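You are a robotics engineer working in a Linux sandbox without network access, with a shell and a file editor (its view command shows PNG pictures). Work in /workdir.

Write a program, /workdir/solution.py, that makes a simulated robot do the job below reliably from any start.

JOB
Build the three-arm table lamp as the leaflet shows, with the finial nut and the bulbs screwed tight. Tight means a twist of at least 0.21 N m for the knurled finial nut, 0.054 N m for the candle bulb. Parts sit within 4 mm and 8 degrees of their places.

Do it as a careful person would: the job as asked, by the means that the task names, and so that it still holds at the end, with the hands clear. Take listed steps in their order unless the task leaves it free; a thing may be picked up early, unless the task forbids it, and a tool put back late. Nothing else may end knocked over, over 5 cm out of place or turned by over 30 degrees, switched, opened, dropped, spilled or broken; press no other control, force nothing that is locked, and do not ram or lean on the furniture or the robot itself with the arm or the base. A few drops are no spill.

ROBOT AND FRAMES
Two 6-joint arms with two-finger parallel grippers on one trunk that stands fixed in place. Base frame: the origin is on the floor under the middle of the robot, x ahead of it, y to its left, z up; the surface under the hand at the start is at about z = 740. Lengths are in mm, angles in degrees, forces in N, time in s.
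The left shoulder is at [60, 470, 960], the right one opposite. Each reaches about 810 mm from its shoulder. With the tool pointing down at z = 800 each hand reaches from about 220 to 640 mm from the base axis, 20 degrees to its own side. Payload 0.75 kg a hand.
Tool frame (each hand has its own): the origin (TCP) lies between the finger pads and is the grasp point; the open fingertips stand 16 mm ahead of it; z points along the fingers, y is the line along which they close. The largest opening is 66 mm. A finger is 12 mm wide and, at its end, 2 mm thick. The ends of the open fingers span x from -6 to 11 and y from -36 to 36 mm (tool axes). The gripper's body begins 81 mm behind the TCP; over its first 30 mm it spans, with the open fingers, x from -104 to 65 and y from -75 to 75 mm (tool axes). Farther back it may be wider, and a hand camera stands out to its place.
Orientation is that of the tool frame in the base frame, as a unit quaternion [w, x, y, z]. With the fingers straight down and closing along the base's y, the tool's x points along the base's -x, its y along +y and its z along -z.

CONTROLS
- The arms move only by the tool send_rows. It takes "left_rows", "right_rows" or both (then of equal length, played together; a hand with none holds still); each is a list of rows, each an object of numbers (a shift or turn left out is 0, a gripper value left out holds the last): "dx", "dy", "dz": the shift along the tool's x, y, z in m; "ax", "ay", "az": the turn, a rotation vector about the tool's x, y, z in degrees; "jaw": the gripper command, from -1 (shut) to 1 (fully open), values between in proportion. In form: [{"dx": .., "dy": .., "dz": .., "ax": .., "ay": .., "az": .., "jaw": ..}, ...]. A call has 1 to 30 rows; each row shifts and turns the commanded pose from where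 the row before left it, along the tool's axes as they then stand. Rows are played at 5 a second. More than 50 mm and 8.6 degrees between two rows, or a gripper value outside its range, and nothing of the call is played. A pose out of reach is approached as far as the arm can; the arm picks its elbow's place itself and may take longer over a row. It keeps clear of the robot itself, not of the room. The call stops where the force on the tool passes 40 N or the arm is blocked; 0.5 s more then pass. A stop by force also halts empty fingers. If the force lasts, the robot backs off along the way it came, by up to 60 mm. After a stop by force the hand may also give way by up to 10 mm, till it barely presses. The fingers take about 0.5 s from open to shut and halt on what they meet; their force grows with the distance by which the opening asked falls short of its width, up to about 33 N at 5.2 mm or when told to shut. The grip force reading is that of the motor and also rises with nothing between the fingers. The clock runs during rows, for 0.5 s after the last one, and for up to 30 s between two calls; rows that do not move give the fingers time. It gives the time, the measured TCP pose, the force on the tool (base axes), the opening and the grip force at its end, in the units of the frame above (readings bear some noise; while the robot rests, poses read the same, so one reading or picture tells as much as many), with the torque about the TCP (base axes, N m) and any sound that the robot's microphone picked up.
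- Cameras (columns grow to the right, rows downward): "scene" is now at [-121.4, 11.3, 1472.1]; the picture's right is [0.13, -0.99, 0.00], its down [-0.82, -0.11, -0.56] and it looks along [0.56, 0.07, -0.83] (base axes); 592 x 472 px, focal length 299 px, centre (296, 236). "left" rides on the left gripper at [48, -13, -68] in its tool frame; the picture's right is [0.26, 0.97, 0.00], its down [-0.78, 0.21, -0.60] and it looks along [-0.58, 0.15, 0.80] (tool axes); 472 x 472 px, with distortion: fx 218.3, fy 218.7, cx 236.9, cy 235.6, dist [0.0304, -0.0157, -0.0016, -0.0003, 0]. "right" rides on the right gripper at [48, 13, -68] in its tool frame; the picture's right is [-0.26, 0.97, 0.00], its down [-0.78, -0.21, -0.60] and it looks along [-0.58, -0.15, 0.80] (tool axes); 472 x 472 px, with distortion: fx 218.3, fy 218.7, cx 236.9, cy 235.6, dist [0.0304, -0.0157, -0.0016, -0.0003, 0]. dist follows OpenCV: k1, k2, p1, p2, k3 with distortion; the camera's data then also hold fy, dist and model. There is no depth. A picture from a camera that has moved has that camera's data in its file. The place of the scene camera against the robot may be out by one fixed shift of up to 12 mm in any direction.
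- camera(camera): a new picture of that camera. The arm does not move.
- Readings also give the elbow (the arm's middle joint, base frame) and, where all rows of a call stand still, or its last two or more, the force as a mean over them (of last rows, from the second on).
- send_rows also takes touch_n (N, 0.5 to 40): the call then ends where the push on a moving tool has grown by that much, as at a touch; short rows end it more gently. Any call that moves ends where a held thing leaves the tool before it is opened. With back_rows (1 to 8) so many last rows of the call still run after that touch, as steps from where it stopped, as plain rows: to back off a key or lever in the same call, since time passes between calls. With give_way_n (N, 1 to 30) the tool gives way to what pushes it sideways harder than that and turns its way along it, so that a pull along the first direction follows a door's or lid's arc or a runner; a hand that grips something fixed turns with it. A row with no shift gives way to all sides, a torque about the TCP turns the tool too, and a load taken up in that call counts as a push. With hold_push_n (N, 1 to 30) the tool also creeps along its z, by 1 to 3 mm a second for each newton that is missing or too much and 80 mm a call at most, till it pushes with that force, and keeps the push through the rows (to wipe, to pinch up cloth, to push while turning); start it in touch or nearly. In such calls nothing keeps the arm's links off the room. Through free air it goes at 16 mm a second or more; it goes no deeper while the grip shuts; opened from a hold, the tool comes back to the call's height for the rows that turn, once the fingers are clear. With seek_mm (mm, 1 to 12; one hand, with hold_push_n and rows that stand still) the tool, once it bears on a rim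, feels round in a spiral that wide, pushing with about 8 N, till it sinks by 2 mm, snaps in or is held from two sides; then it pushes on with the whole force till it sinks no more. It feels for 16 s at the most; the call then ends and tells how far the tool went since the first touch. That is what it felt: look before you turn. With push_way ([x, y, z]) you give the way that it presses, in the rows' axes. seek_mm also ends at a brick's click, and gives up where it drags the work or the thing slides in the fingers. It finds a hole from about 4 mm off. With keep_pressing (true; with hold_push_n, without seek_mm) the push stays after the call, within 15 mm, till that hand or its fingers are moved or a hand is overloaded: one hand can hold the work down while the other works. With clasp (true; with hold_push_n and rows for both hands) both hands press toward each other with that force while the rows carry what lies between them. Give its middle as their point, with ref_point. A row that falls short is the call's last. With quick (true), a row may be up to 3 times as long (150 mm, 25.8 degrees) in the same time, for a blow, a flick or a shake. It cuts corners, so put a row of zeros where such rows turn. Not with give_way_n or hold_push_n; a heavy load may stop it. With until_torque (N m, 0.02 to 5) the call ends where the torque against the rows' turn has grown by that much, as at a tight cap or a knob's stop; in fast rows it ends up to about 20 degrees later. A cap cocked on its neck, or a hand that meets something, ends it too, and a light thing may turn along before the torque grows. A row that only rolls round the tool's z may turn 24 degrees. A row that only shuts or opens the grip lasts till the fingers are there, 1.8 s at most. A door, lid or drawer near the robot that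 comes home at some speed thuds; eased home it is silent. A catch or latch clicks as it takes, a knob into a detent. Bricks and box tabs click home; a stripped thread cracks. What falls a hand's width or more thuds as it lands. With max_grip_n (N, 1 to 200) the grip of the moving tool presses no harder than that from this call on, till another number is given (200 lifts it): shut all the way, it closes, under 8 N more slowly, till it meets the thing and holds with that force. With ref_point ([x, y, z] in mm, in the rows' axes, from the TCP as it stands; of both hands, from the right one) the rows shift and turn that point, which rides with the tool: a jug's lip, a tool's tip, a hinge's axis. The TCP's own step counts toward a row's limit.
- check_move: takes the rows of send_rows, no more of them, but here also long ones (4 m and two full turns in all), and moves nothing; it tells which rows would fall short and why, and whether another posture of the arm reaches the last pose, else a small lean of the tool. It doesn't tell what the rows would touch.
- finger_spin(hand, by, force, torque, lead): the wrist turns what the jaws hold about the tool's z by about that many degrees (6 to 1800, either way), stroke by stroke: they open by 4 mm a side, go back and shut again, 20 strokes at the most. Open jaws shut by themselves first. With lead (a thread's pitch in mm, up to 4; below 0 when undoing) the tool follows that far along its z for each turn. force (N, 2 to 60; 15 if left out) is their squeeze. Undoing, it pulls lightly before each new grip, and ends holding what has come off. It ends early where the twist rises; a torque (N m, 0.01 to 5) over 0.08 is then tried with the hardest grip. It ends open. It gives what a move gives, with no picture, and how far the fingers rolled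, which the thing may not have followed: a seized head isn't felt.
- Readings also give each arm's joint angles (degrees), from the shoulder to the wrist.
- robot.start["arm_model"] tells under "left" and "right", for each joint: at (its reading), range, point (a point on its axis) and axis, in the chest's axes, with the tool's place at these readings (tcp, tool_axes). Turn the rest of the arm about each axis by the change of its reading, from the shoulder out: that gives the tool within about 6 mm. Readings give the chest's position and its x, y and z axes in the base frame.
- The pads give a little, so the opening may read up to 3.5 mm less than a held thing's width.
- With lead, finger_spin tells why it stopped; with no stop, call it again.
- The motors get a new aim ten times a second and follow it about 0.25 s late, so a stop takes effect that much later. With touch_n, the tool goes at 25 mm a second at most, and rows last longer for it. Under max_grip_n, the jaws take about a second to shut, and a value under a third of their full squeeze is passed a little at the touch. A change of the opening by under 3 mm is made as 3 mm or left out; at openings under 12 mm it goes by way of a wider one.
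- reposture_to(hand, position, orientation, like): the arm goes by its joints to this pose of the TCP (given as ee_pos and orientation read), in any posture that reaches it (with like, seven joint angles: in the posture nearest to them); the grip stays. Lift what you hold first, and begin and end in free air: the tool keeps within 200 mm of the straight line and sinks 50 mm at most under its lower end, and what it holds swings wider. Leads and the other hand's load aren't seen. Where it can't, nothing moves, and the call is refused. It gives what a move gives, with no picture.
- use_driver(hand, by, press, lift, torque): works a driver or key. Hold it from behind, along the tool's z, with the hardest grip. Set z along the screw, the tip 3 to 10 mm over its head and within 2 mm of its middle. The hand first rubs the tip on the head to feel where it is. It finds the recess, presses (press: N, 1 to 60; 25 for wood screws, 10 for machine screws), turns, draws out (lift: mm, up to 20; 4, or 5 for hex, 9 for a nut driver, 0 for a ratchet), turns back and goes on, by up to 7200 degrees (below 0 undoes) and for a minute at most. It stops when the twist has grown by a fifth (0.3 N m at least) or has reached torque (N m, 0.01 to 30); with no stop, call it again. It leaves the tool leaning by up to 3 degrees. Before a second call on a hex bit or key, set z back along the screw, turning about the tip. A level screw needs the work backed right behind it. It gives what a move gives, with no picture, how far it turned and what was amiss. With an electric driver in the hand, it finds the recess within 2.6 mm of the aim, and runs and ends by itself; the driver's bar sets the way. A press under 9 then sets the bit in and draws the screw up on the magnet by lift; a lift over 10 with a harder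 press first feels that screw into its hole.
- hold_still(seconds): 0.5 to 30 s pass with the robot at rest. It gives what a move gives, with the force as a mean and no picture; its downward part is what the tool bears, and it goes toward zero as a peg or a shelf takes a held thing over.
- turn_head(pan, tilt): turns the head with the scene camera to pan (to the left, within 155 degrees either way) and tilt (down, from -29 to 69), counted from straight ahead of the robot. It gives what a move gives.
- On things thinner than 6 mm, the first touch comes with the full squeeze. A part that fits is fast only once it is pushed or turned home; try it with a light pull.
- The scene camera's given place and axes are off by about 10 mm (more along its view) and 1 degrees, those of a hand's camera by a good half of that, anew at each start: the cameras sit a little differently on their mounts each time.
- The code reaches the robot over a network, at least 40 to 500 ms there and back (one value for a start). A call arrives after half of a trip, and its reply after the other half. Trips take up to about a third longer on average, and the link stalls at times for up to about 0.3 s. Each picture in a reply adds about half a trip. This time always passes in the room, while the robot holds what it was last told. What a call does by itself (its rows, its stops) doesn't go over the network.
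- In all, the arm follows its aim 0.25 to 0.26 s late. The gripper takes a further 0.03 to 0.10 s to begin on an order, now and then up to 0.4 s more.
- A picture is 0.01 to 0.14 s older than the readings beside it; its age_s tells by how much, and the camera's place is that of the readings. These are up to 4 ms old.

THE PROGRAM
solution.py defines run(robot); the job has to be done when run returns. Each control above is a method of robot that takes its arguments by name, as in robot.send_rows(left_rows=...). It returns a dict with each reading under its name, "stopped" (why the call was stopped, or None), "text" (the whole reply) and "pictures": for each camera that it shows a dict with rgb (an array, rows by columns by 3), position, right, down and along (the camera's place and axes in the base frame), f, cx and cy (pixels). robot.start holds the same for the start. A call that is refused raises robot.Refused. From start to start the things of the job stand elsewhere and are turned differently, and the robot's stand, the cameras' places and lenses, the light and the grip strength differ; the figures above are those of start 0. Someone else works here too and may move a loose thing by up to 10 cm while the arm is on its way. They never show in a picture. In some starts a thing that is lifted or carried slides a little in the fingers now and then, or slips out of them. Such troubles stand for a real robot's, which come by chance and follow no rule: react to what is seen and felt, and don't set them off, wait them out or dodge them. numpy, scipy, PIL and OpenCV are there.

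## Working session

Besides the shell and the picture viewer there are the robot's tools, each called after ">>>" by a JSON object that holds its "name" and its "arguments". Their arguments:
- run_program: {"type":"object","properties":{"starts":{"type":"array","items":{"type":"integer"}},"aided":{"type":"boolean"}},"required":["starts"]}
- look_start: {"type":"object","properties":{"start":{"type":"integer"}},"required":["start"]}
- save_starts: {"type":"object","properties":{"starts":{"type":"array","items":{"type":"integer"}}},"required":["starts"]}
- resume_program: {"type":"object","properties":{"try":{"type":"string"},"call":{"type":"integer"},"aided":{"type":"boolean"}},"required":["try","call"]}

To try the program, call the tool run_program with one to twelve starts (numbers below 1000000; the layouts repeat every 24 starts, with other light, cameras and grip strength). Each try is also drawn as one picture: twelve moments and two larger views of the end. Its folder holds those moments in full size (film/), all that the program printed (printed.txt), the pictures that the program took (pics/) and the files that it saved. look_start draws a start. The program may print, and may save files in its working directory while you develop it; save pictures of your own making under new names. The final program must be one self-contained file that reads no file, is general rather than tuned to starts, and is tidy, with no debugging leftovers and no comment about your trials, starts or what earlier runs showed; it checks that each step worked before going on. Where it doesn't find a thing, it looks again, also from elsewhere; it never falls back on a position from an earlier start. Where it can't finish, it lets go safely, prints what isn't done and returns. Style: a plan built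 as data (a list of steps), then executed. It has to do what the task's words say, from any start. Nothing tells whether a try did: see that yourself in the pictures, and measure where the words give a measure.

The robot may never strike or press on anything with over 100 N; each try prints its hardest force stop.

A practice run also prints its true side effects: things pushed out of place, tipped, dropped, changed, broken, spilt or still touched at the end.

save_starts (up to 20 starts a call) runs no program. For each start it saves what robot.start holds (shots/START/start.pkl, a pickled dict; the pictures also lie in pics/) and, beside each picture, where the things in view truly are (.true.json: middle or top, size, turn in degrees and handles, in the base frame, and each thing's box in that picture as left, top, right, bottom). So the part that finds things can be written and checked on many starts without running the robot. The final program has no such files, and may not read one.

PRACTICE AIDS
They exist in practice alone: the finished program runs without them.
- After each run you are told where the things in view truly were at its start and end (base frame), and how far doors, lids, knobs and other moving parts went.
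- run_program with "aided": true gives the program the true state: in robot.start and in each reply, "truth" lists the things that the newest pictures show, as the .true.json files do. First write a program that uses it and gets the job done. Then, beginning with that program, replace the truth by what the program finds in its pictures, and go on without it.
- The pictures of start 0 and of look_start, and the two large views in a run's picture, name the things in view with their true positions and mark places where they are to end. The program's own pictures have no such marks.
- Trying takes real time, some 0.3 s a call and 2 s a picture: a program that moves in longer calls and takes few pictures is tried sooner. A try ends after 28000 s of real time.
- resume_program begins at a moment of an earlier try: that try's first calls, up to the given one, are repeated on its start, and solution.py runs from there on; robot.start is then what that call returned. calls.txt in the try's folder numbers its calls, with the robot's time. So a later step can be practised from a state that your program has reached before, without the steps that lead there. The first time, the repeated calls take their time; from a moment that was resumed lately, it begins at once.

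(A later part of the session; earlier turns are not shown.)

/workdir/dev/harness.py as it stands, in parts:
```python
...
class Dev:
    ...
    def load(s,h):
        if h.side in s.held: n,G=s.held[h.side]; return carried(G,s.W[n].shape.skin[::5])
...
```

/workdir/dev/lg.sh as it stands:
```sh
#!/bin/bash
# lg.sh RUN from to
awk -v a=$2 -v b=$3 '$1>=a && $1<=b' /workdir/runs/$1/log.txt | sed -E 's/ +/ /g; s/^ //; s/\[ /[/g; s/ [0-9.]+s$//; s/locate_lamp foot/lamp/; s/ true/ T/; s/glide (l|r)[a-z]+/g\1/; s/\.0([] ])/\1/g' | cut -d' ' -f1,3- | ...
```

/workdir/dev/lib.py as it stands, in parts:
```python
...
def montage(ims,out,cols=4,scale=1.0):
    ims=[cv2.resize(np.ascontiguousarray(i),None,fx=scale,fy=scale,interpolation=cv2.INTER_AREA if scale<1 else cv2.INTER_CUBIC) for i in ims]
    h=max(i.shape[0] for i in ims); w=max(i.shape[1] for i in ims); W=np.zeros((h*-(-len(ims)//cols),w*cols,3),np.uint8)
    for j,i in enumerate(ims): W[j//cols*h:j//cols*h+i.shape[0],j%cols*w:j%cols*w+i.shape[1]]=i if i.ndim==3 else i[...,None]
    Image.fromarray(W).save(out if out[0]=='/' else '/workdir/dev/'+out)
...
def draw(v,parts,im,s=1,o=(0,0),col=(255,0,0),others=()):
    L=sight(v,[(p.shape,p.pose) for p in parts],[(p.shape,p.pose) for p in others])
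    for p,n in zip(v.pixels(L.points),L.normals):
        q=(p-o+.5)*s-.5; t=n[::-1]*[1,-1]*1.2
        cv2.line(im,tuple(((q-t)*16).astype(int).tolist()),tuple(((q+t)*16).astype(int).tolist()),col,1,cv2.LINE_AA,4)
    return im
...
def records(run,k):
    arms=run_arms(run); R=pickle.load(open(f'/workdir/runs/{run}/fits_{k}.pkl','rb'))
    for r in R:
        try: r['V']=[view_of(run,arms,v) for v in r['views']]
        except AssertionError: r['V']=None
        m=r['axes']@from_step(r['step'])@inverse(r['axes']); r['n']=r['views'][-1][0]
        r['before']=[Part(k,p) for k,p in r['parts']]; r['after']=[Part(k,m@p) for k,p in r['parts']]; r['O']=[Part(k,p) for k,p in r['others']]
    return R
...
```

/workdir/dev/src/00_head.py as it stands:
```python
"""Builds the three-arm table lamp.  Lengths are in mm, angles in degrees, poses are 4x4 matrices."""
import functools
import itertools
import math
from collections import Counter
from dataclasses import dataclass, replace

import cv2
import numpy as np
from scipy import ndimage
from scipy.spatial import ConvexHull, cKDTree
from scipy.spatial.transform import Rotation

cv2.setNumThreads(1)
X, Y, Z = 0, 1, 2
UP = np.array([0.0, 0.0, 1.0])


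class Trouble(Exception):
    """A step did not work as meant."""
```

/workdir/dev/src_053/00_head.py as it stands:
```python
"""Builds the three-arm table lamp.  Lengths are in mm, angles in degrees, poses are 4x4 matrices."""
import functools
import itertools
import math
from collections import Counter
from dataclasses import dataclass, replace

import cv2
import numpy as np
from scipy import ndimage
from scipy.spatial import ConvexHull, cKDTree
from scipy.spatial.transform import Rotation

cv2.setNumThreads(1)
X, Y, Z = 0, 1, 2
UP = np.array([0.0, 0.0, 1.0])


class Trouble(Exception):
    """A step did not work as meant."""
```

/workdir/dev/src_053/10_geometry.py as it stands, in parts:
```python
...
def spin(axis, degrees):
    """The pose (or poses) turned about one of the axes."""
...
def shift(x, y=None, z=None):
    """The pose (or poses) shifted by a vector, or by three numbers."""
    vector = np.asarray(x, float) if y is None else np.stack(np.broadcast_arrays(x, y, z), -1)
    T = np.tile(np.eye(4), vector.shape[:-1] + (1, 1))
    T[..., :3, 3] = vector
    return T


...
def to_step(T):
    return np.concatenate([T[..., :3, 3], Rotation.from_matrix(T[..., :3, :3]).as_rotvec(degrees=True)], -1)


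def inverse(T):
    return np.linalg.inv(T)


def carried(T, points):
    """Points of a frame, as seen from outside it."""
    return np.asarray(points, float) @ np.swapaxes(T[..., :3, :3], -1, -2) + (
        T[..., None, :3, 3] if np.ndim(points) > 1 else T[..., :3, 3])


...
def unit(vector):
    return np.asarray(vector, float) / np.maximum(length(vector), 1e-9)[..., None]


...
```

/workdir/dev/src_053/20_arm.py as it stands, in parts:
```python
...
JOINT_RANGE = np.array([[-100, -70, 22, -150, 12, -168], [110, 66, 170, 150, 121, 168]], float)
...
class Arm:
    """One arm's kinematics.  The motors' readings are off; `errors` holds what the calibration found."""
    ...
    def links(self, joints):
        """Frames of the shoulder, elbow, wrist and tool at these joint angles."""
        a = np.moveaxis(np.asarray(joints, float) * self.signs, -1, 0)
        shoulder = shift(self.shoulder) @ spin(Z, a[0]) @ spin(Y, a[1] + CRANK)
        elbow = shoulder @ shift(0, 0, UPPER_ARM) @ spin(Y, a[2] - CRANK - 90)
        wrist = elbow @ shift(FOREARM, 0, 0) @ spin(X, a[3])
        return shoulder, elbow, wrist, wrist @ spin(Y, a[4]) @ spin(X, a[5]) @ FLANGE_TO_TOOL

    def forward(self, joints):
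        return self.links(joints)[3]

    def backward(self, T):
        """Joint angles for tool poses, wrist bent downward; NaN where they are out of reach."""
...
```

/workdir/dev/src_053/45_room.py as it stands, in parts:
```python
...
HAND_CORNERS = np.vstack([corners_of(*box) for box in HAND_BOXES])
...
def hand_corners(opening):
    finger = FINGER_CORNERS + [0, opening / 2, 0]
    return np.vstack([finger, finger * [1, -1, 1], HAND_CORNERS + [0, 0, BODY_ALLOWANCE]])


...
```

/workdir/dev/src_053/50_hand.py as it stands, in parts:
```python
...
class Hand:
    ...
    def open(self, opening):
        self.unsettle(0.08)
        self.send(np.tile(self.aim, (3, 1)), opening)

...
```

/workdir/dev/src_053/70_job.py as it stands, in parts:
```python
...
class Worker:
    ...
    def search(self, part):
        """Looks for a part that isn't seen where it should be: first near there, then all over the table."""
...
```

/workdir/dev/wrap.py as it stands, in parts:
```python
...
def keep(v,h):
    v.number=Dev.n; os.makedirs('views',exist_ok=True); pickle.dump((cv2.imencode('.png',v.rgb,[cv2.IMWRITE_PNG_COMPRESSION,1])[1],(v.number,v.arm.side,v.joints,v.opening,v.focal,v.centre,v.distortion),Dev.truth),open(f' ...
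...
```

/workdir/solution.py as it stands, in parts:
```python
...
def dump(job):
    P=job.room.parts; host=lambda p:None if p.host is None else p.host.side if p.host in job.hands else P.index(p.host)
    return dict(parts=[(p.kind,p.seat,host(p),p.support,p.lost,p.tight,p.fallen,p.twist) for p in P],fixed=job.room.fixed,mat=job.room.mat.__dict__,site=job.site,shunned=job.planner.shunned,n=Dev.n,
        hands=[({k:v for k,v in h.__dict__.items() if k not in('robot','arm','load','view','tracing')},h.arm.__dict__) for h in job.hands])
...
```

```bash
cd /workdir/dev; cat dry.py; cat refine.py; cat st.py; cat v2.py; cat t12.py
```

```text
import lib,sys,time
from lib import *
PIC=dict(rgb=np.zeros((472,472,3),np.uint8),f=218.3,fy=218.7,cx=236.9,cy=235.6,dist=[0.0304,-0.0157,-0.0016,-0.0003,0])
verbose='-v' in sys.argv; LOG=[]
class FakeHand(Hand):
    def __init__(s,robot,side):
        s.side,s.arm=side,Arm(side); s.trim=np.zeros(6); s.lag=np.zeros(12); s.doubt=np.eye(12); s.motors=SURVEY[-1].copy(); s.aim=s.motors.copy(); s.way=np.zeros(6); s.sag=np.zeros(6); s.opening=66; s.load=s.tracing=s.view=s.way_out=None; s.twist=0; s.clock=0; s.pics=0
    def learn(s): pass
    def send(s,aims,opening=None,**k):
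        s.motors=aims[-1].copy(); s.aim=s.motors.copy(); s.clock+=len(aims)*.2+.8
        if opening is not None: s.opening=opening if opening>0 else GRIPS[min(JOB.room.besides([JOB.foot]),key=lambda p:length(carried(p.pose,[0,0,GRIPS[p.kind].height])-carried(s.pose,FINGERTIP-UP*GRIPS[p.kind].depth))).kind].width
        s.twist=-.04-sum(.3 for p in JOB.room.family(JOB.foot) if p.kind in THREADS and not p.tight and p.seat[2,3]<THREADS[p.kind].home+.3)
    def look(s):
        s.pics+=1; s.clock+=.4; s.view=View(s.arm,PIC,s.joints,s.opening); return s.view
lib.Hand=FakeHand
lib.fit=lambda *a,**k:Fit(np.zeros(6),np.eye(4),.6,.6,300)
lib.best_fit=lib.fit
Worker.note_load=lambda *a:None
Worker.examine=lambda s,h:h.look()
ps=Planner.stroke
def pstroke(s,p):
    r=ps(s,p); LOG.append(f'stroke:{r[0].side[0]}{angle_between(r[1][:3,2],-UP):.0f}/{r[2]}'); return r
Planner.stroke=pstroke
nl=Planner.next_leg
def next_leg(s,part,goal):
    t=time.time(); tr,leg=nl(s,part,goal); held=part.host in s.hands
    if not held:
        lean=angle_between((part.pose@tr.grasp)[:3,2],-UP); LOG.append(f"{part.kind}{'' if leg.host else '>' if leg is goal else '~'}:{tr.hand.side[0]}{lean:.0f}/{tr.cost:.0f}"+(f'[{time.time()-t:.0f}s]' if time.time()-t>3 else ''))
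    if verbose: print(part.kind,'held' if held else 'loose',part.middle,'->',leg.pose[:3,3],tr.hand.side,round(tr.cost,1),tr.openings,round(time.time()-t,1))
    return tr,leg
Planner.next_leg=next_leg
Worker.catch_thread=lambda s,h,g:(h.twirl(h.load.pose[:3,3],g.turn,-1),True)[1]
Worker.peck=lambda s,h,g,a:(h.glide(g.tool(h.load,max(g.entry-5,0))),True)[1]
sv=Worker.shove
def shove(s,h,m,mo,sp): LOG.append(f'shove-{m.kind}{bearing(mo[-1][:3,0]):.0f}'); sv(s,h,m,mo,sp)
Worker.shove=shove
def layout(n):
    if os.path.exists(f'room_{n}.pkl'): return room_of(n)
    j=job_of(sorted(glob.glob(f'/workdir/runs/*_start{n}/state_1.pkl'))[-1].split('/')[-2],1); return j.room,[h.arm.__dict__ for h in j.hands]
ims=[]
for n in map(int,[a for a in sys.argv[2:] if a!='-v']):
    room,arms=layout(n); JOB=job=Job(None); t=time.process_time(); LOG.clear()
    for h,a in zip(job.hands,arms): h.arm.__dict__.update(a)
    job.room=room; job.planner=Planner(room,job.hands); job.foot=job.planner.foot; f0=job.foot.pose[:2,3]; im=None
    for step in PLAN[1:]:
        try: job.regroup(); getattr(job,step[0])(*step[1:])
        except Trouble as e:
            LOG.append(f'FAIL {step} {e}')
            import traceback; tb=e.__traceback__; fr={}
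            while tb: fr[tb.tb_frame.f_code.co_name]=tb.tb_frame.f_locals; tb=tb.tb_next
            if verbose: exec(open('why2.py' if 'plan_route' in fr else 'why.py').read())
            break
        if step==('face_arms',): im=topview(room,text=str(n))
    ims.append(im if im is not None else topview(room,text=f'{n} fail'))
    print(n,f0.round(),'->',job.site[:2] if job.site is not None else None,'cpu',round(time.process_time()-t),'sim',round(sum(h.clock for h in job.hands)),'pics',sum(h.pics for h in job.hands),' '.join(LOG),flush=True)
montage(ims,sys.argv[1],3)
exec(open('/workdir/dev/lib.py').read())
RUN='041_start0'; ARMS=run_arms(RUN); ST=pickle.load(open(f'/workdir/runs/{RUN}/state_1.pkl','rb')); TOUR=[t for t in pickle.load(open(f'/workdir/runs/{RUN}/tour.pkl','rb')) if t[2][0]<272]
ALL=[Part(k,p) for k,p,*_ in ST['parts']]
racks=[Part('rack',shift(*p.pose[:2,3],MAT_TOP)@spin(Z,bearing(p.pose[:3,0]))) for p in ALL if p.kind=='arm']
def setup(kind):
    T=[t for t in TOUR if t[0]==kind]; part=ALL[T[0][1]]; V=[view_of(RUN,ARMS,t[2]) for t in T]; O=[p for p in ALL+racks if p is not part]
    for v in V: v.place()
    tilt=3 if kind in('bulb','shade','arm') else 0.1
    part.move(fit([part],V,part.pose@shift(part.shape.middle),[2,2,2,tilt,tilt,3*(kind in('hub','arm'))],O,(7,4,2.5,2)).motion)
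    return part,V,O
def nudge(v,motion): v.camera=inverse(motion)@v.camera; v.eye=v.camera[:3,3]
def lateral(part,V,O):
    out=[]
    for v in V:
        ax=v.camera.copy(); ax[:3,3]=part.middle; w=unit(part.middle-v.eye); x=unit(np.cross(ax[:3,1],w)); ax[:3,:3]=np.c_[x,np.cross(w,x),w]
        f=fit([part],[v],ax,[1.5,1.5,.01,.01,.01,.2],O,(6,3,2,1.5)); nudge(v,f.motion); out.append(f.step[:2])
    return np.array(out)
def rect(v,part,s=8,pad=4,zr=None,R=None,over=True):
    e=carried(inverse(part.pose),v.eye); el=np.degrees(np.arctan2(e[2]-part.shape.middle[2],np.hypot(*e[:2])))
    T=part.pose@spin(Z,bearing(e)+90)@spin(X,90); R=R or part.shape.box[1,0]+pad; zr=zr or (part.shape.box[0,2]-pad,part.shape.box[1,2]+pad)
    im=ortho(v,T,(-R,R),zr,s,.7).copy(); L=sight(v,[(part.shape,part.pose)],[]); 
    if over:
        q=carried(inverse(T),L.points); ey=carried(inverse(T),v.eye); q=ey+(q-ey)*(ey[2]/(ey[2]-q[:,2]))[:,None]
        for p in q: cv2.circle(im,(int((p[0]+R)*s*16),int((zr[1]-p[1])*s*16)),16,(255,0,0),-1,cv2.LINE_AA,4)
    cv2.putText(im,f'{v.number} el {el:.0f}',(2,12),0,.45,(255,255,255),1); return im
def elev(v,part):
    e=carried(inverse(part.pose),v.eye); return np.degrees(np.arctan2(e[2]-part.shape.middle[2],np.hypot(*e[:2])))
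def refine(kind,bodies,fixed,rounds=(3,2.5,2,1.5,1.5,1.2,1.2),data=None,sig=0.8):
    """bodies: list of Lathe or other; fixed: function(body index, vertex, axis)->sigma"""
    SHAPES[kind]=Shape(*bodies); groups=data or [setup(kind)]
    lat=[i for i,b in enumerate(bodies) if isinstance(b,Lathe)]; off=dict(zip(lat,np.cumsum([0]+[2*len(bodies[i].outline) for i in lat])))
    x0=np.concatenate([bodies[i].outline.ravel() for i in lat]); x=x0.copy(); N=len(x)
    sg=np.array([fixed(i,*bodies[i].outline[k],a) for i in lat for k in range(len(bodies[i].outline)) for a in (0,1)],float); sg=np.where(sg<0,sig,np.maximum(sg,1e-3))
    for part,V,O in groups: lateral(part,V,O)
    nv=sum(len(g[1]) for g in groups); acc=np.zeros(3*nv+6*len(groups))
    for reach in rounds:
        rows=[]; j=0
        for g,(part,V,O) in enumerate(groups):
          for v in V:
            L=sight(v,[(part.shape,part.pose)],[(p.shape,p.pose) for p in O]); j+=1
            if len(L.points)<4: continue
            px=v.pixels(L.points); pl,w=find_edges(L,px,reach+1.5)
            G=np.stack([np.sum((v.pixels(L.points+.05*e)-px)*L.normals,1)/.05 for e in np.eye(3)],1)   # px per mm of room shift
            J=np.zeros((len(px),N+len(acc))); loc=carried(inverse(part.pose),L.points); Gl=G@part.pose[:3,:3]; best=np.full(len(px),.05)
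            for i in lat:
                b=bodies[i]; q=loc-b.at; rz=np.c_[np.hypot(q[:,0],q[:,1]),q[:,2]]; t=np.clip(np.sum((rz[:,None]-b.outline)*b.runs,-1)/np.maximum(np.sum(b.runs**2,-1),1e-9),0,1)
                d=length(b.outline+t[...,None]*b.runs-rz[:,None]); k=d.argmin(1); n=np.arange(len(k)); m=d[n,k]<best; best=np.minimum(best,d[n,k]); t=t[n,k]
                gr=np.c_[np.sum(Gl[:,:2]*unit(q[:,:2]),1),Gl[:,2]]; J[m,:N]=0
                for kk,ww in ((k,1-t),((k+1)%len(b.outline),t)):
                    for a in (0,1): J[n[m],off[i]+2*kk[m]+a]+=(ww*gr[:,a])[m]
            J[:,N+3*j-3:N+3*j]=G; J[:,N+3*nv+6*g:N+3*nv+6*g+3]=G; J[:,N+3*nv+6*g+3:N+3*nv+6*g+6]=np.radians(np.cross(L.points-part.middle,G))
            rows.append((J,pl,w))
        J,pl,w=map(np.vstack,zip(*rows)); tl=2 if kind in('bulb','arm') else .15
        S=np.r_[sg,np.full(3*nv,.4),np.tile([3,3,3,tl,tl,2],len(groups))]; cur=np.r_[x-x0,acc]; ch=np.zeros(len(S))
        for width in np.geomspace(reach,max(.5,reach/3),6):
            miss=pl-(J@ch)[:,None]; pull=w*np.exp(-.5*(miss/width)**2); pull/=(pull.sum(1,keepdims=True)+.25)*(2*width)**2
            H=J.T@(J*pull.sum(1,keepdims=True))+np.diag(S**-2.); ch+=np.linalg.solve(H,J.T@(pull*miss).sum(1)-(cur+ch)/S**2)
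        x+=ch[:N]; acc[:3*nv]+=ch[N:N+3*nv]; j=0
        for i in lat: bodies[i]=Lathe(bodies[i].stuff,x[off[i]:off[i]+2*len(bodies[i].outline)].reshape(-1,2),bodies[i].at)
        SHAPES[kind]=Shape(*bodies)
        for g,(part,V,O) in enumerate(groups):
            c=shift(part.middle); part.move(c@from_step(ch[N+3*nv+6*g:][:6])@inverse(c))
            for v in V: nudge(v,shift(ch[N+3*j:N+3*j+3])); j+=1
    part,V,O=groups[0]
    print(kind,'z',part.pose[2,3].round(2),'sup',[round(fit([part],[v],part.pose,np.full(6,.01),O,(1.2,)).support,2) for v in V])
    for i in lat: print('   ',[tuple(p) for p in bodies[i].outline.round(1).tolist()])
    return groups
def ends(h): return lambda i,r,z,a: 0 if (a==1 and z in h) or (a==0 and r==0) else -1
import sys,re,glob,collections
import numpy as np
runs=[r for a in sys.argv[1:] for r in sorted(glob.glob(f'/workdir/runs/{a}*'))]
num=lambda s:np.array(list(map(float,re.findall(r'-?\d+\.?\d*',s))))
pk=collections.defaultdict(list); home=collections.defaultdict(list); pulls=[]; conf=collections.defaultdict(list); big=[]
for r in runs:
    L=open(r+'/log.txt').read().split('\n'); n=0; tag=r.split('/')[-1].replace('_start','_')
    for i,l in enumerate(L):
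        w=l.split()
        if len(w)<4: continue
        if w[2]=='PECK': n+=1; kind=w[3]; last=i
        if w[2]=='confirm' or (w[2]=='TROUBLE' and n):
            pk[kind].append(n); n=0
            if w[2]=='confirm':
                conf[kind].append(float(re.search(r'sup ([0-9.]+)',l)[1]))
                g=[x for x in L[last:i] if ' glide ' in x]
                if kind!='nut' and len(g)>=3: home[kind].append(num(re.search(r'miss \[(.*?)\]',g[-3])[1])[2]-3.5)
        if w[2]=='twirl' and w[4]=='-220':
            z=float(w[8]); g=L[i+1]; F0=num(re.search(r'F \[(.*?)\]',l)[1])
            if ' glide ' in g: pulls.append((tag,w[0],round(num(re.search(r'\[(.*?)\]',g)[1])[2]-z,1),F0[2],num(re.search(r'F \[(.*?)\]',g)[1]),'twist',w[10],'caught' if ' glide ' in L[i+2] and abs(num(re.search(r'miss \[(.*?)\]',L[i+2])[1])[2])<9 and 'twirl' not in L[i+3] else 'NOT'))
        if w[2]=='swing':
            m=num(re.search(r'miss \[(.*?)\]',l)[1])
            if np.linalg.norm(m)>14 and int(w[0])>50: big.append(f'{tag}:{w[0]} {np.linalg.norm(m):.0f}')
for k in pk: print(k,'pecks',sorted(collections.Counter(pk[k]).items()),'home',np.round(np.percentile(home[k],[0,10,50,90,97,100]),1) if home[k] else '','conf',np.round(np.percentile(conf[k],[0,10,50]),2))
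for p in pulls: print(*p)
print(big)
# v2.py RUN:n ...  : full views with the believed lines of the last fit made in them
import sys
from lib import *
ims=[]
for a in sys.argv[1:]:
    run,n=a.split(':'); n=int(n); run=glob.glob(f'/workdir/runs/{run.replace("_","_start")}')[0].split('/')[-1]
    steps=[int(l.split()[3]) for l in open(f'/workdir/runs/{run}/log.txt') if ' STEP ' in l and int(l.split()[0])<n]
    arms=run_arms(run); d=pickle.load(open(f'/workdir/runs/{run}/views/{n}.pkl','rb')); v=view_of(run,arms,d[1])
    im=np.clip((v.rgb/255)**.8*255,0,255).astype(np.uint8); t=''
    for r in pickle.load(open(f'/workdir/runs/{run}/fits_{steps[-1]}.pkl','rb')):
        if r['views'][-1][0]==n:
            m=r['axes']@from_step(r['step'])@inverse(r['axes']); L=sight(v,[(SHAPES[k],m@p) for k,p in r['parts']],[(SHAPES[k],p) for k,p in r['others']])
            for p in v.pixels(L.points).round().astype(int): im[p[1],p[0]]=(255,0,0)
            t+=f" {r['parts'][0][0]} {r['support']:.2f}"
    cv2.putText(im,a+t,(4,16),0,.5,(255,255,0),1); ims.append(im)
montage(ims,'a.png',cols=min(len(ims),3))
from lib import *
run='053_start16'; R=records(run,26); ims=[]
for r in R:
    if 1195<r['n']<1235: print(r['n'],r['who'],r['parts'][0][0],round(r['support'],2))
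pick=lambda n,who,k:[r for r in R if r['n']==n and r['who']==who and r['parts'][0][0]==k][0]
nl=[r for r in R if r['who']=='note_load' and 1195<r['n']<1203][0]
ims.append(crop(nl['V'][-1],nl['after'],460,text='note'))
seat=inverse(nl['V'][-1].tool)@nl['after'][0].pose
for n in (1203,1208):
    r=pick(n,'locate_lamp','arm'); v=r['V'][-1]; sh=Part('shade',v.tool@seat); ims.append(crop(v,[sh]+r['after'],460,pad=1.0,text=str(n)))
    print(n,sh.pose[:3,3],sh.pose[:3,2],[ (p.kind,p.pose[:3,3]) for p in r['after']],[(t['name'],t['centre'],t['tilt']) for t in r['truth'] if 'shade' in t['name'] or 'bulb' in t['name'] or 'pan' in t['name']])
montage(ims,'a.png',3)
```

```bash
cd /workdir/dev; ./lg.sh 053_start27 605 625; sed -n 618,626p /workdir/runs/053_start27/calls.txt | cut -c1-300; python3 st.py 053 | head -12
```

```text
605 gl [361.9 185.8 810] miss [-1.2 0.8 -3.2] 0.2 F [0.8 -1.2 -4.5] w 57.0
606 kept pan 0.98 380
606 plan pan held [358.1 186.5 797.1] -> [385 70 749] left lean 0 camera down cost 2 [0 66]
607 swing left 1 [387.4 67.3 798.6] [51 44 73 1 63 -10] miss [0.5 0.6 -1]
608 kept pan 0.90 380
609 gl [387.4 65.9 778.4] miss [0.4 -0.8 0.8] 0.2 F [1.9 -1.6 2.1] w 57.0
610 gl [387.9 66.1 767.8] miss [0.9 -0.6 3.2] 0.1 F [0.2 1.1 8.9] w 57.0
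611 kept pan 0.91 380
612 gl [388.2 65.9 768.3] miss [0 0 0] 0 F [-0.6 -1.3 5.6] w 57.0
614 gl [386 65.4 817.7] miss [-1.8 -0.6 -0.6] 0.4 F [1.2 -0.2 -3.6] w 66.0
615 locate pan [-0.2 0.2 0.5 -0.1 -0.1 -0] sup 0.56/0.56 n259 T [385 68 755] tilt 0 relerr [-1.4 0.2 -0.2]
615 plan pan loose [386.1 69.4 755.2] -> [491.4 -144.4 889.1] right lean 36 camera up cost 26 [66 66]
616 swing left 1 [297.7 471.1 1083] [0 -24 109 1 93 0] miss [-5.1 -1.7 0.5]
618 swing right 3 [331.4 72.1 816.5] [75 56 56 -44 65 -89] miss [-4.9 2.7 -0.1]
619 locate pan [1.1 -0.1 0.7 0 -0.1 -0] sup 0.69/0.69 n259 T [385 68 755] tilt 0 relerr [-0.3 0 0]
620 NOTE right hand out of reach, approached as far as the arm can row 2 (row 2: the arm would meet the robot's body; short by 5 mm and 0 degrees)
620 gr [332 72 815.6] miss [-26.7 2.7 26.6] 1.2 F [-1.8 -7.1 4.7] w 65.8
621 locate pan [0 -0 0.8 0 -0.1 -0] sup 0.69/0.69 n518 T [385 68 755] tilt 0 relerr [-0.3 0 0.1]
622 NOTE right hand out of reach, approached as far as the arm can row 5 (row 5: the arm would meet the robot's body; short by 5 mm and 0 degrees)
622 gr [330.7 76 816.4] miss [-40.1 6.7 43.1] 1.6 F [-2.2 -8.1 4.6] w 65.8
623 locate pan [0 -0.2 0.6 0 -0.1 -0] sup 0.70/0.71 n775 T [385 68 755] tilt 0 relerr [-0.3 -0.2 0]
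623 TROUBLE a move was refused: row 1 steps farther than a row can; nothing moved
623 TROUBLE a move was refused: row 1 steps farther than a row can; nothing moved
623 plan pan loose [387.2 69.1 755.4] -> [491.4 -144.4 889.1] right lean 36 camera down cost 38 [66 66]
623 TROUBLE a move was refused: row 1 steps farther than a row can; nothing moved
623 plan pan loose [387.2 69.1 755.4] -> [385 110 749] left lean 0 camera down cost 0 [66 66]
623 TROUBLE a move was refused: row 1 steps farther than a row can; nothing moved
623 plan pan loose [387.2 69.1 755.4] -> [385 110 749] left lean 0 camera down cost 0 [66 66]
623 TROUBLE a move was refused: row 1 steps farther than a row can; nothing moved
623 plan pan loose [387.2 69.1 755.4] -> [385 110 749] left lean 0 camera down cost 0 [66 66]
623 TROUBLE a move was refused: row 1 steps farther than a row can; nothing moved
623 STEP 14 give_up cpu 94
623 TROUBLE a move was refused: row 1 steps farther than a row can; nothing moved
623 TROUBLE a move was refused: row 1 steps farther than a row can; nothing moved
623 TROUBLE a move was refused: row 1 steps farther than a row can; nothing moved
623 TROUBLE a move was refused: row 1 steps farther than a row can; nothing moved
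623 STEP 99 (stop)
623 END cpu 94
618 1441.9 s send_rows
619 1442.2 s camera
620 1443.6 s send_rows
621 1443.8 s camera
622 1445.8 s send_rows
623 1446.1 s camera
stem pecks [(1, 7), (2, 2), (4, 1)] home [-0.6 -0.6 -0.1  0.5  0.6  0.7] conf [0.27 0.28 0.32]
bead pecks [(1, 1), (2, 4), (4, 1), (5, 1), (6, 1), (7, 1), (17, 1), (18, 1)] home [-0.2  0.2  0.6  2.6  2.6  2.6] conf [0.47 0.51 0.64]
hub pecks [(1, 8), (2, 1), (3, 1)] home [-1.  -0.5  0.1  0.6  0.7  0.7] conf [0.45 0.51 0.58]
arm pecks [(1, 29), (2, 1)] home [-1.5 -0.6  0.   1.3  1.6  1.7] conf [0.35 0.38 0.48]
cover pecks [(1, 8), (2, 2)] home [-0.3  0.1  1.1  2.7  3.2  3.4] conf [0.44 0.54 0.61]
nut pecks [(1, 9), (3, 1)] home  conf [0.25 0.32 0.38]
pan pecks [(1, 17), (2, 3), (3, 2), (7, 1), (10, 1)] home [-2.1 -0.6  0.7  2.2  2.9  3.6] conf [0.37 0.51 0.66]
sleeve pecks [(1, 22), (2, 1), (3, 1)] home [-2.1 -1.1 -0.6  0.3  0.7  1.1] conf [0.49 0.57 0.69]
bulb pecks [(1, 24)] home [-3.6 -3.1 -1.9 -0.5  0.4  1.4] conf [0.24 0.29 0.46]
shade pecks [(1, 21), (2, 1), (8, 1)] home [-0.5 -0.2  1.1  3.   3.3  3.3] conf [0.12 0.31 0.38]
053_11 425 0.3 -0.9 [ -1.1  -2.  -16.9] twist 0.04 caught
053_12 422 1.7 -3.1 [ -0.4  -0.2 -14.8] twist 0.04 caught
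```

```bash
cd /workdir/dev; export OPENBLAS_NUM_THREADS=1; cat > t13.py <<'E'
from lib import *
a=Arm('right')
for q in ([75,56,56,-44,65,-89],[74,52,59,-39,54,-107]):
    s,e,w,t=a.links(np.array(q,float)); print('elbow',e[:3,3],'wrist',w[:3,3],'tcp',t[:3,3]); print(t[:3,:3].T)
    c=carried(t,HAND_CORNERS); print(c[np.argsort(c[:,0])[:5]])
E
python3 t13.py; python3 - <<'E'
import pickle
S=pickle.load(open('/workdir/shots/0/start.pkl','rb')); print(S.keys()); print(S['arm_model']['right'])
E
grep -h -A12 "check_move\|No row\|short" /workdir/runs/0*/log.txt 2>/dev/null | grep -m6 "short" | cut -c1-600
```

```text
elbow [ 133.05 -197.36 1078.01] wrist [205.05  71.32 965.63] tcp [334.12  67.26 813.3 ]
[[ 0.76  0.05  0.64]
 [ 0.02 -1.    0.05]
 [ 0.65 -0.02 -0.76]]
[[148.85  90.78 852.34]
 [150.06  38.85 854.76]
 [176.63 102.56 941.11]
 [178.16  36.65 944.17]
 [194.1   89.36 798.95]]
elbow [ 135.34 -207.25 1097.42] wrist [212.54  61.98 989.91] tcp [328.08  96.04 830.62]
[[ 0.74  0.29  0.6 ]
 [ 0.33 -0.94  0.04]
 [ 0.58  0.17 -0.8 ]]
[[147.05  61.52 879.99]
 [164.44  12.56 882.13]
 [174.55  82.54 967.12]
 [187.55  73.46 824.16]
 [196.62  20.4  969.84]]
dict_keys(['stopped', 'text', 'clock', 'left_ee_pos', 'left_orientation', 'left_wrist_force', 'left_torque', 'left_gripper_width', 'left_gripper_force', 'left_joint angles', 'left_elbow', 'right_ee_pos', 'right_orientation', 'right_wrist_force', 'right_torque', 'right_gripper_width', 'right_gripper_force', 'right_joint angles', 'right_elbow', 'chest position', 'chest axes', 'head pan, tilt', 'pictures', 'arm_model'])
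{'at': [61.28, 21.1, 0.0, 63.87, 0.06, 95.96, 60.97], 'range': [[-175.0, 175.0], [-104.0, 70.0], [0.0, 0.0], [2.0, 178.0], [-175.0, 175.0], [-105.0, 126.0], [-175.0, 175.0]], 'point': [[60.0, -470.0, -48.1], [60.0, -470.0, 0.0], [60.0, -470.0, 0.0], [138.6, -326.6, 258.5], [234.3, -151.9, 276.0], [282.2, -64.5, 284.8], [281.3, -65.9, 180.1]], 'axis': [[0.0, 0.0, 1.0], [-0.8769, 0.4806, 0.0], [0.0, 0.0, 0.0], [-0.8769, 0.4806, 0.0], [0.4787, 0.8736, 0.0878], [-0.877, 0.4805, 0.001], [-0.0087, -0.0137, -0.9999]], 'slides': [False, False, False, False, False, False, False], 'tcp': [280.6, -67.2, 85.1], 'tool_axes': [[-1.0, -0.0046, 0.008], [-0.0047, 0.9999, -0.0136], [-0.0079, -0.0137, -0.9999]]}
 620   1444 NOTE right hand out of reach, approached as far as the arm can row 2 (row 2: the arm would meet the robot's body; short by 5.0 mm and 0.0 degrees)
 622   1446 NOTE right hand out of reach, approached as far as the arm can row 5 (row 5: the arm would meet the robot's body; short by 5.0 mm and 0.0 degrees)
```

View /workdir/runs/053_start27/film.png

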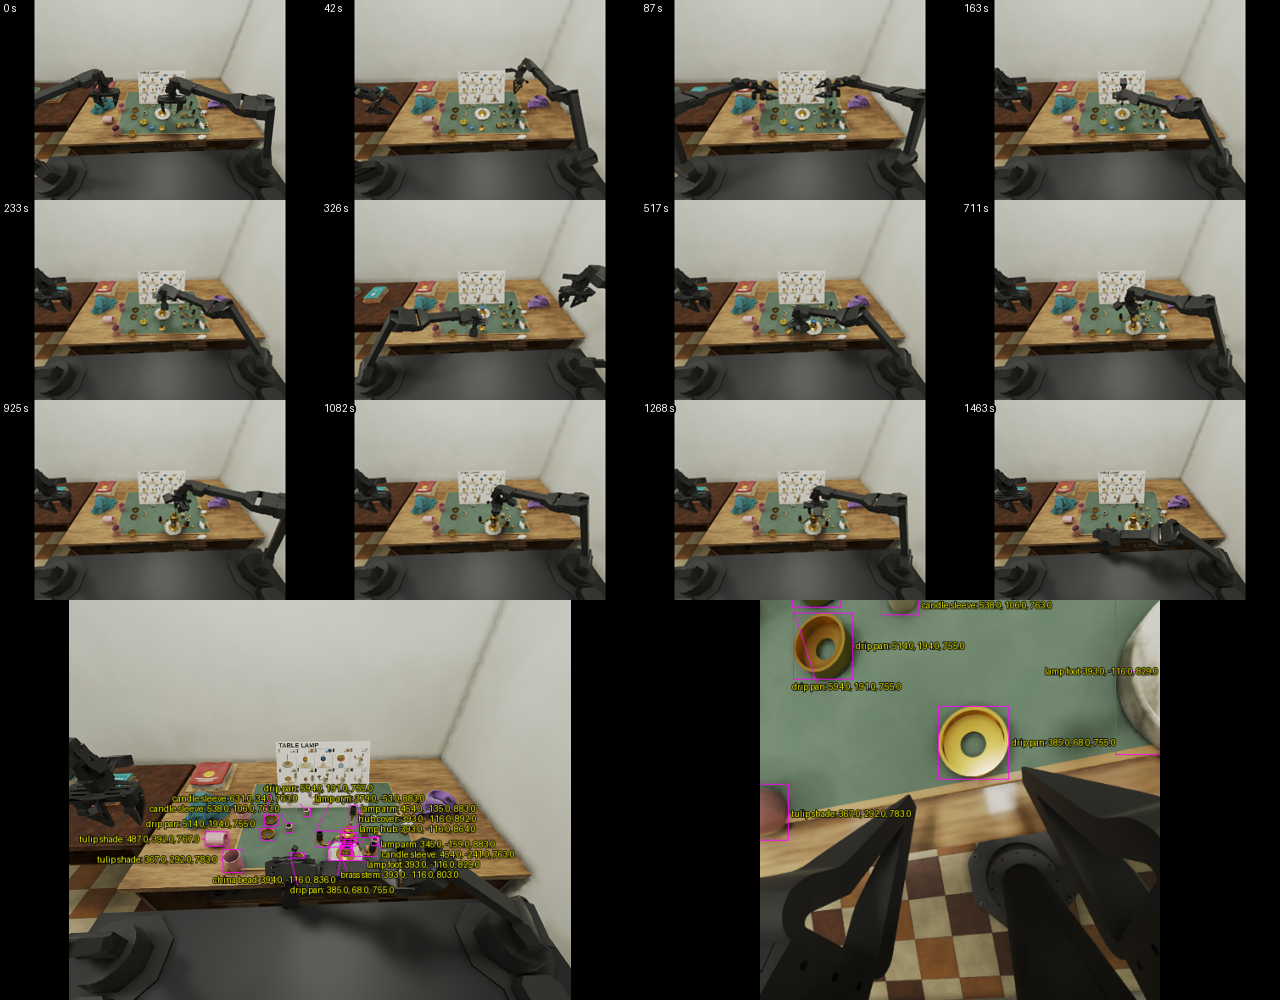

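```bash
cd /workdir/dev; cat src/00_head.py src/10_geometry.py src/20_arm.py > /workdir/solution.py; cat >> /workdir/solution.py <<'E'

import pickle
def run(robot):
    rng=np.random.default_rng(1); out=[]
    for side in ('right','left'):
        arm=Arm(side); r=robot.start; w,*v=r[side+'_orientation']; T0=shift(r[side+'_ee_pos']); T0[:3,:3]=Rotation.from_quat([*v,w]).as_matrix(); m=1 if side=='right' else -1
        n=0
        while n<(420 if side=='right' else 80):
            way=unit(np.array([[-1,0,0],[0,0,-1],[-1,0,-1.]][rng.integers(3)],float))
            end=np.array([rng.uniform(170,300),m*rng.uniform(-420,120),rng.uniform(760,900)])
            T=shift(end)@spin(Z,rng.uniform(-70,70) if rng.random()<.7 else rng.uniform(-180,180))@spin(Y,180-rng.uniform(0,75))@spin(Z,rng.choice([0,180,rng.uniform(-180,180)]))
            P=shift(-way*np.arange(27,-1,-1)[:,None]*5)@T
            q=arm.backward(P)
            if np.isnan(q).any() or not((q>=JOINT_RANGE[0])&(q<=JOINT_RANGE[1])).all(): continue
            mid=arm.forward((arm.backward(T0)+q[0])/2); mid[2,3]+=60
            A=np.array([T0,mid,*P]); st=to_step(inverse(A[:-1])@A[1:])*([.001]*3+[1]*3)
            try: t=robot.check_move(**{side+'_rows':[dict(zip(("dx","dy","dz","ax","ay","az"),map(float,s))) for s in st]})['text']
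            except robot.Refused as e: t='REFUSED '+str(e)
            out.append((side,P,t)); n+=1
    pickle.dump(out,open('keep.pkl','wb'))
    for o in out[:4]: print(o[2][:400])
E
```

```text
(no output)
```

>>> {"name": "run_program", "arguments": {"starts": [27], "aided": true}}

```text
start 27: the program ran to its end; ended at 139 s after 500 calls; force stops 0; side effects: none; picture: runs/054_start27/film.png
truly, at the start (base frame, mm): lamp foot middle [534.0, -45.0, 829.0], turned -91.0 degrees; brass stem middle [403.0, -163.0, 767.0], turned -8.0 degrees; china bead middle [396.0, 43.0, 764.0], turned -91.0 degrees; lamp hub middle [447.0, 107.0, 762.0], turned -91.0 degrees; hub cover middle [395.0, -34.0, 756.0], turned -91.0 degrees; lamp arm middle [400.0, -254.0, 800.0], turned -91.0 degrees; drip pan middle [358.0, 185.0, 755.0], turned -66.0 degrees; candle sleeve middle [537.0, 105.0, 763.0], turned -91.0 degrees; tulip shade middle [367.0, 292.0, 783.0], turned 155.0 degrees; lamp arm middle [495.0, -256.0, 800.0], turned -91.0 degrees; drip pan middle [514.0, 194.0, 755.0], turned -91.0 degrees; candle sleeve middle [631.0, 33.0, 763.0], turned -91.0 degrees; tulip shade middle [487.0, 392.0, 767.0], turned -3.0 degrees; lamp arm middle [590.0, -258.0, 800.0], turned -91.0 degrees; drip pan middle [594.0, 190.0, 755.0], turned -99.0 degrees; candle sleeve middle [537.0, -151.0, 763.0], turned -148.0 degrees
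truly, at the end (base frame, mm): lamp foot middle [534.0, -45.0, 829.0], turned -91.0 degrees; brass stem middle [403.0, -163.0, 767.0], turned -8.0 degrees; china bead middle [396.0, 43.0, 764.0], turned -91.0 degrees; lamp hub middle [447.0, 107.0, 762.0], turned -91.0 degrees; hub cover middle [395.0, -34.0, 756.0], turned -91.0 degrees; lamp arm middle [400.0, -254.0, 800.0], turned -91.0 degrees; drip pan middle [358.0, 185.0, 755.0], turned -66.0 degrees; candle sleeve middle [537.0, 105.0, 763.0], turned -91.0 degrees; tulip shade middle [367.0, 292.0, 783.0], turned 155.0 degrees; lamp arm middle [495.0, -256.0, 800.0], turned -91.0 degrees; drip pan middle [514.0, 194.0, 755.0], turned -91.0 degrees; candle sleeve middle [631.0, 33.0, 763.0], turned -91.0 degrees; tulip shade middle [487.0, 392.0, 767.0], turned -3.0 degrees; lamp arm middle [590.0, -258.0, 800.0], turned -91.0 degrees; drip pan middle [594.0, 190.0, 755.0], turned -99.0 degrees; candle sleeve middle [537.0, -151.0, 763.0], turned -148.0 degrees
every row is in reach
right hand would fall short: row 28, 29 (row 28: the arm would meet the robot's body; short by 4.0 mm and 0.0 degrees; no clear posture reaches the last pose from here; it does with the tool turned by [10.0, 9.0, 6.0] degrees about the base axes)
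right hand would fall short: row 26, 27, 28, 29 (row 26: the arm would meet the robot's body; short by 8.0 mm and 0.0 degrees; no clear posture reaches the last pose from here; it does with the tool turned by [-4.0, 24.0, -17.0] degrees about the base axes)
every row is in reach
```

```bash
cd /workdir/dev; cat > t14.py <<'E'
from lib import *
import re
D=pickle.load(open('/workdir/runs/054_start27/keep.pkl','rb'))
from collections import Counter
print(Counter(re.sub(r'[-\d.]+','#',re.search(r'\((.*?);',t)[1]) if '(' in t else t[:40] for _,_,t in D))
free,hit=[],[]
for side,P,t in D:
    if 'every row' in t: free+= [(side,T) for T in P[::3]]
    elif "robot's body" in t:
        k=int(re.search(r'\(row (\d+)',t)[1])
        if k>2:
            free+=[(side,T) for T in P[:k-2][::-1][::3]]; hit.append((side,P[k-2]))
print(len(free),len(hit))
def pts(side,T):
    a=Arm(side); s,e,w,t=a.links(a.backward(T)); return carried(T,hand_corners(66)),np.linspace(e[:3,3],w[:3,3],8)
im=np.zeros((800,1000,3),np.uint8)
px=lambda p:(np.clip(((1100-p[...,2])*2).astype(int),0,799),np.clip(((p[...,0]+50)*2).astype(int),0,999))
for s,T in free: im[px(pts(s,T)[0])]=(90,90,90)
for s,T in free: im[px(pts(s,T)[1])]=(60,60,160)
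hr=lambda p:np.maximum(p[...,0]-170,p[...,2]-860)
H=[]
for s,T in hit:
    c=pts(s,T)[0]; k=hr(c).argmin(); H.append((hr(c).min(),k,*c[k])); y,x=px(c[k]); cv2.circle(im,(int(x),int(y)),3,(255,0,0) if k>=len(c)-8 else (255,255,0),-1)
cv2.rectangle(im,(0,480),(440,799),(0,255,0),1)
Image.fromarray(im).save('a.png'); H=np.array(H); print(np.percentile(H[:,0],[0,10,50,90,97,100])); print(H[np.argsort(-H[:,0])[:25]].round())
pickle.dump((free,hit),open('keep2.pkl','wb'))
E
python3 t14.py
```

```text
Counter({'every row is in reach': 298, "row #: the arm would meet the robot's body": 197, 'row #: the arm would meet the other arm': 5})
4301 193
[-57.19 -46.85 -19.34  -6.91  -0.7   35.43]
[[  35.  117.  124. -384.  895.]
 [   7.   52.  140. -386.  867.]
 [   5.   54.  175. -441.  858.]
 [   2.  121.  172. -409.  812.]
 [   2.   54.  172.  -88.  807.]
 [   0.   34.  170. -397.  845.]
 [  -1.  103.  155.  -91.  859.]
 [  -2.   14.  168. -102.  838.]
 [  -2.  103.  156.  -99.  858.]
 [  -2.   99.  168. -350.  847.]
 [  -3.  101.  157.  -75.  857.]
 [  -4.   22.  166.  126.  848.]
 [  -4.   74.  161. -337.  856.]
 [  -4.   30.  166.  -48.  845.]
 [  -5.   18.  165. -379.  844.]
 [  -5.   68.  158. -299.  855.]
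 [  -6.   26.  160.  376.  854.]
 [  -6.   72.  154. -151.  854.]
 [  -7.  100.  163. -370.  839.]
 [  -7.   70.  163. -345.  841.]
 [  -7.   16.  161. -252.  853.]
 [  -7.  118.  163. -143.  830.]
 [  -8.   70.  162. -351.  844.]
 [  -8.   98.  162. -316.  850.]
 [  -8.   96.  162.    5.  797.]]
```

View /workdir/dev/a.png

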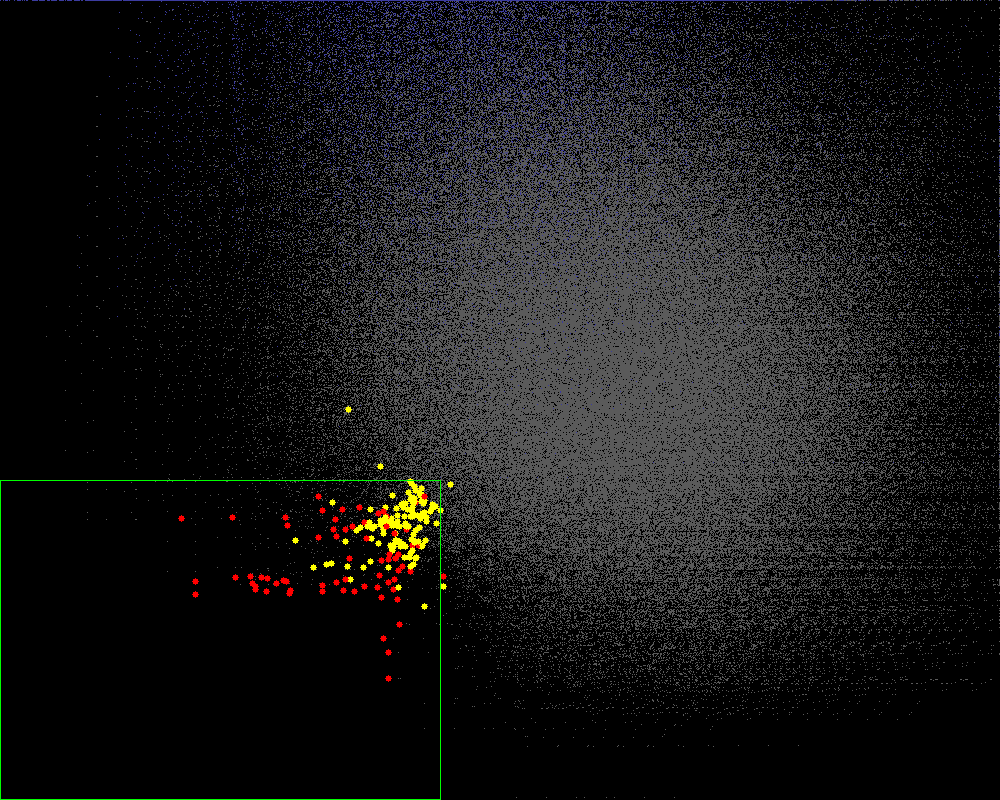

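```bash
cd /workdir/dev; for r in 053_start16 053_start11; do a=$(grep -E " STEP 25 " /workdir/runs/$r/log.txt | awk '{print $1}'); echo == $r $a; done; ./lg.sh 053_start16 1196 1236 | cut -c1-150
```

```text
== 053_start16 1087
== 053_start11 996
1196 gr [358.9 115.3 799.3] miss [0.1 -0.2 -1.2] 0.3 F [-3.4 -9 2.5] w 65.5
1197 shut right F [-3.6 -10.4 1.6] w 54.4 22.0
1198 note_load shade [0.1 -0.4 0.1 0 -0.6 0.1] sup 0.39/0.39 n182 T [366 121 783] tilt 0 relerr [-2.5 1.2 1.4]
1198 kept shade 0.99 186
1199 gr [359.2 115.5 836.3] miss [-0.4 -0.6 -7.4] 0.6 F [0.4 2.9 -5.4] w 54.4
1200 kept shade 1.00 186
1200 plan shade held [364.6 118.3 821.4] -> [462.3 -125.9 891.7] right lean 37 camera up cost 1 [0 66]
1202 swing right 3 [480.3 -152 1066.4] [27 17 74 30 67 121] miss [-3.2 1.9 6.8]
1203 kept shade 0.97 186
1203 lamp [1.8 -0.3 1.6 0.1 0.1 -0.3] sup 0.30/0.30 n519 T [384 -59 829] tilt 0 err [4.4 -2.8 1.9]
1203 locate_lamp arm [0 0 0 -0 -0.2 1] sup 0.23/0.23 n167 T [434 -99 883] tilt 0 relerr [-1 -0.4 1.7]
1204 gr [465 -131.1 1061.8] miss [0.7 -0.1 3.6] 0.7 F [8.6 3.8 1.2] w 54.4
1205 gr [465.1 -130.3 1043.6] miss [0.8 0.7 0.4] 0.1 F [0.1 0 1.9] w 54.4
1206 kept shade 0.96 186
1206 lamp [0.2 -1.2 2 0.4 0.2 -0.1] sup 0.26/0.28 n1058 T [384 -59 829] tilt 0 err [4.3 -3.2 2.7]
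1206 locate_lamp arm [-0.2 -0 0.1 -0 -0.1 -0.2] sup 0.18/0.22 n293 T [434 -99 883] tilt 0 relerr [-1.3 -0.5 1.9]
1207 gr [464.4 -133.1 1036.6] miss [0.4 -0.9 0.8] 0.3 F [7.7 4.5 0.3] w 54.4
1208 kept shade 0.95 186
1208 lamp [-0.2 0.2 1.6 0.4 0.2 -0] sup 0.27/0.29 n1083 T [384 -59 829] tilt 0 err [4.3 -2.8 2.2]
1208 locate_lamp arm [-0.1 -0.1 0.1 -0 -0.4 0.2] sup 0.20/0.23 n282 T [434 -99 883] tilt 0 relerr [-1.4 -0.3 2.3]
1209 gr [464 -132.5 1033.2] miss [0.4 -1.1 -0.7] 0.3 F [0.6 -0.4 1.9] w 54.4
1210 gr [463.9 -132.9 1029.8] miss [0.4 -1.5 -1.3] 0.3 F [1.6 0.3 1.8] w 54.4
1211 gr [464.5 -132.8 1026.9] miss [1 -1.4 -1.4] 0.3 F [-0.4 0.5 2] w 54.4
1212 gr [464.1 -132.7 1026.5] miss [0.6 -1.3 1] 0.4 F [6.4 2.7 -0.1] w 54.4
1212 PECK shade [0 0] [0.5 -1.2 -4.5] True
1213 gr [463.6 -133.2 1008] miss [-0.4 -0.5 -1] 0.4 F [0.5 -0.2 1.8] w 54.4
1214 kept shade 0.96 186
1215 gr [463.5 -132.2 963.3] miss [-0.6 0.4 -0.8] 0.3 F [1.1 0.8 2.8] w 54.4
1216 kept shade 0.96 186
1217 gr [466.6 -131.1 949.6] miss [2.5 1.5 9.1] 1 F [-0.8 -0.2 9.4] w 54.0
1218 kept shade 0.90 186
1219 gr [462.7 -132.2 1043.5] miss [-1.4 0.4 -0.6] 0.5 F [1.2 1 -3.5] w 54.0
1220 gr [463.4 -132.1 1044.5] miss [0 -1.2 0.4] 0.4 F [-1.9 -2.7 -0.6] w 54.0
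1221 gr [464.3 -131.5 1033.9] miss [1 -0.6 -2.1] 0.5 F [0.1 -0.6 1.8] w 54.0
1222 gr [462.5 -129.7 1031.4] miss [-0.8 1.2 0.3] 0.2 F [7.8 4.1 1] w 54.0
1223 gr [462.7 -129.9 1027.6] miss [-0.6 1 -0.7] 0.5 F [-0.2 -0.4 1.7] w 54.0
1224 gr [463 -130 1024.7] miss [-0.4 0.9 -0.8] 0.7 F [0.4 -0.6 2.1] w 54.0
1224 PECK shade [-0.2 0.5] [-1 1.2 -6.3] True
1225 gr [462.4 -130.1 1007.7] miss [-0.2 0 -1.3] 0.4 F [0.6 -0.4 1.9] w 54.0
1226 kept shade 0.88 186
1227 gr [462.5 -129.9 963.4] miss [-0 0.3 -0.6] 0.4 F [0.5 -0.2 2.7] w 54.0
1228 kept shade 0.88 186
1229 gr [464.8 -127.9 947.4] miss [2.2 2.2 6.8] 1 F [0.5 0.6 9.1] w 53.6
1230 kept shade 0.47 186
1230 examine shade [0 -0 -0.4 -0.5 -4.7 -0.3] sup 0.97/0.97 n183 T [467 -120 931] tilt 5 relerr [-6 2.1 -0.1]
1230 note_load shade [0 -0 0 -0 0.1 -0] sup 0.37/0.37 n155 T [467 -120 931] tilt 5 relerr [-6 2.2 -0.1]
1230 kept shade 0.97 176
1231 gr [465.1 -126.6 947.6] miss [0.2 0.7 0.4] 0.3 F [-1 -0.7 4.4] w 53.6
1233 gr [459 -155.7 989.3] miss [0.3 1 2.3] 0.5 F [6.9 4.4 -0.3] w 65.9
1234 lamp [-1.4 0.3 1.6 0 0.4 -0.3] sup 0.24/0.24 n1188 T [384 -59 829] tilt 0 err [3 -3.2 2.1]
1234 locate_lamp arm [0.1 0 -0 -0 0.1 0.2] sup 0.14/0.14 n390 T [435 -98 883] tilt 0 relerr [-2.4 -1.5 2.2]
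1234 confirm shade [0.3 -0.3 1.1 0.2 0.8 0] sup 0.12/0.12 n208 T [463 -119 931] tilt 11 relerr [-3.3 -3.2 -2.8]
1234 TROUBLE the shade isn't seen on its seat
1234 SEARCH shade [463.4 -124.7 928.7]
1235 swing right 1 [463.8 -197.3 944.8] [19 20 97 51 59 83] miss [0.3 1.2 0.9]
```

```bash
cd /workdir/dev; export OPENBLAS_NUM_THREADS=1; cat > t15.py <<'E'
from lib import *
ims=[]
for run in ['053_start16','053_start11','053_start8','053_start12']:
  for k in (25,26,27):
    if not os.path.exists(f'/workdir/runs/{run}/fits_{k}.pkl'): continue
    R=[r for r in records(run,k) if r['who']=='locate_lamp' and r['parts'][0][0]=='foot']
    for r in R[:2]:
        v=r['V'][-1]; im=np.clip((v.rgb/255)**.8*255,0,255).astype(np.uint8); im=draw(v,r['after'],im,others=r['O'])
        cv2.putText(im,f"{run[4:]} {r['n']} {r['support']:.2f} {r['step'][[0,1,5]].round(1)}",(4,16),0,.55,(255,255,0),1); ims.append(im)
montage(ims[:12],'a.png',4,.85)
E
python3 t15.py
```

```text
(no output)
```

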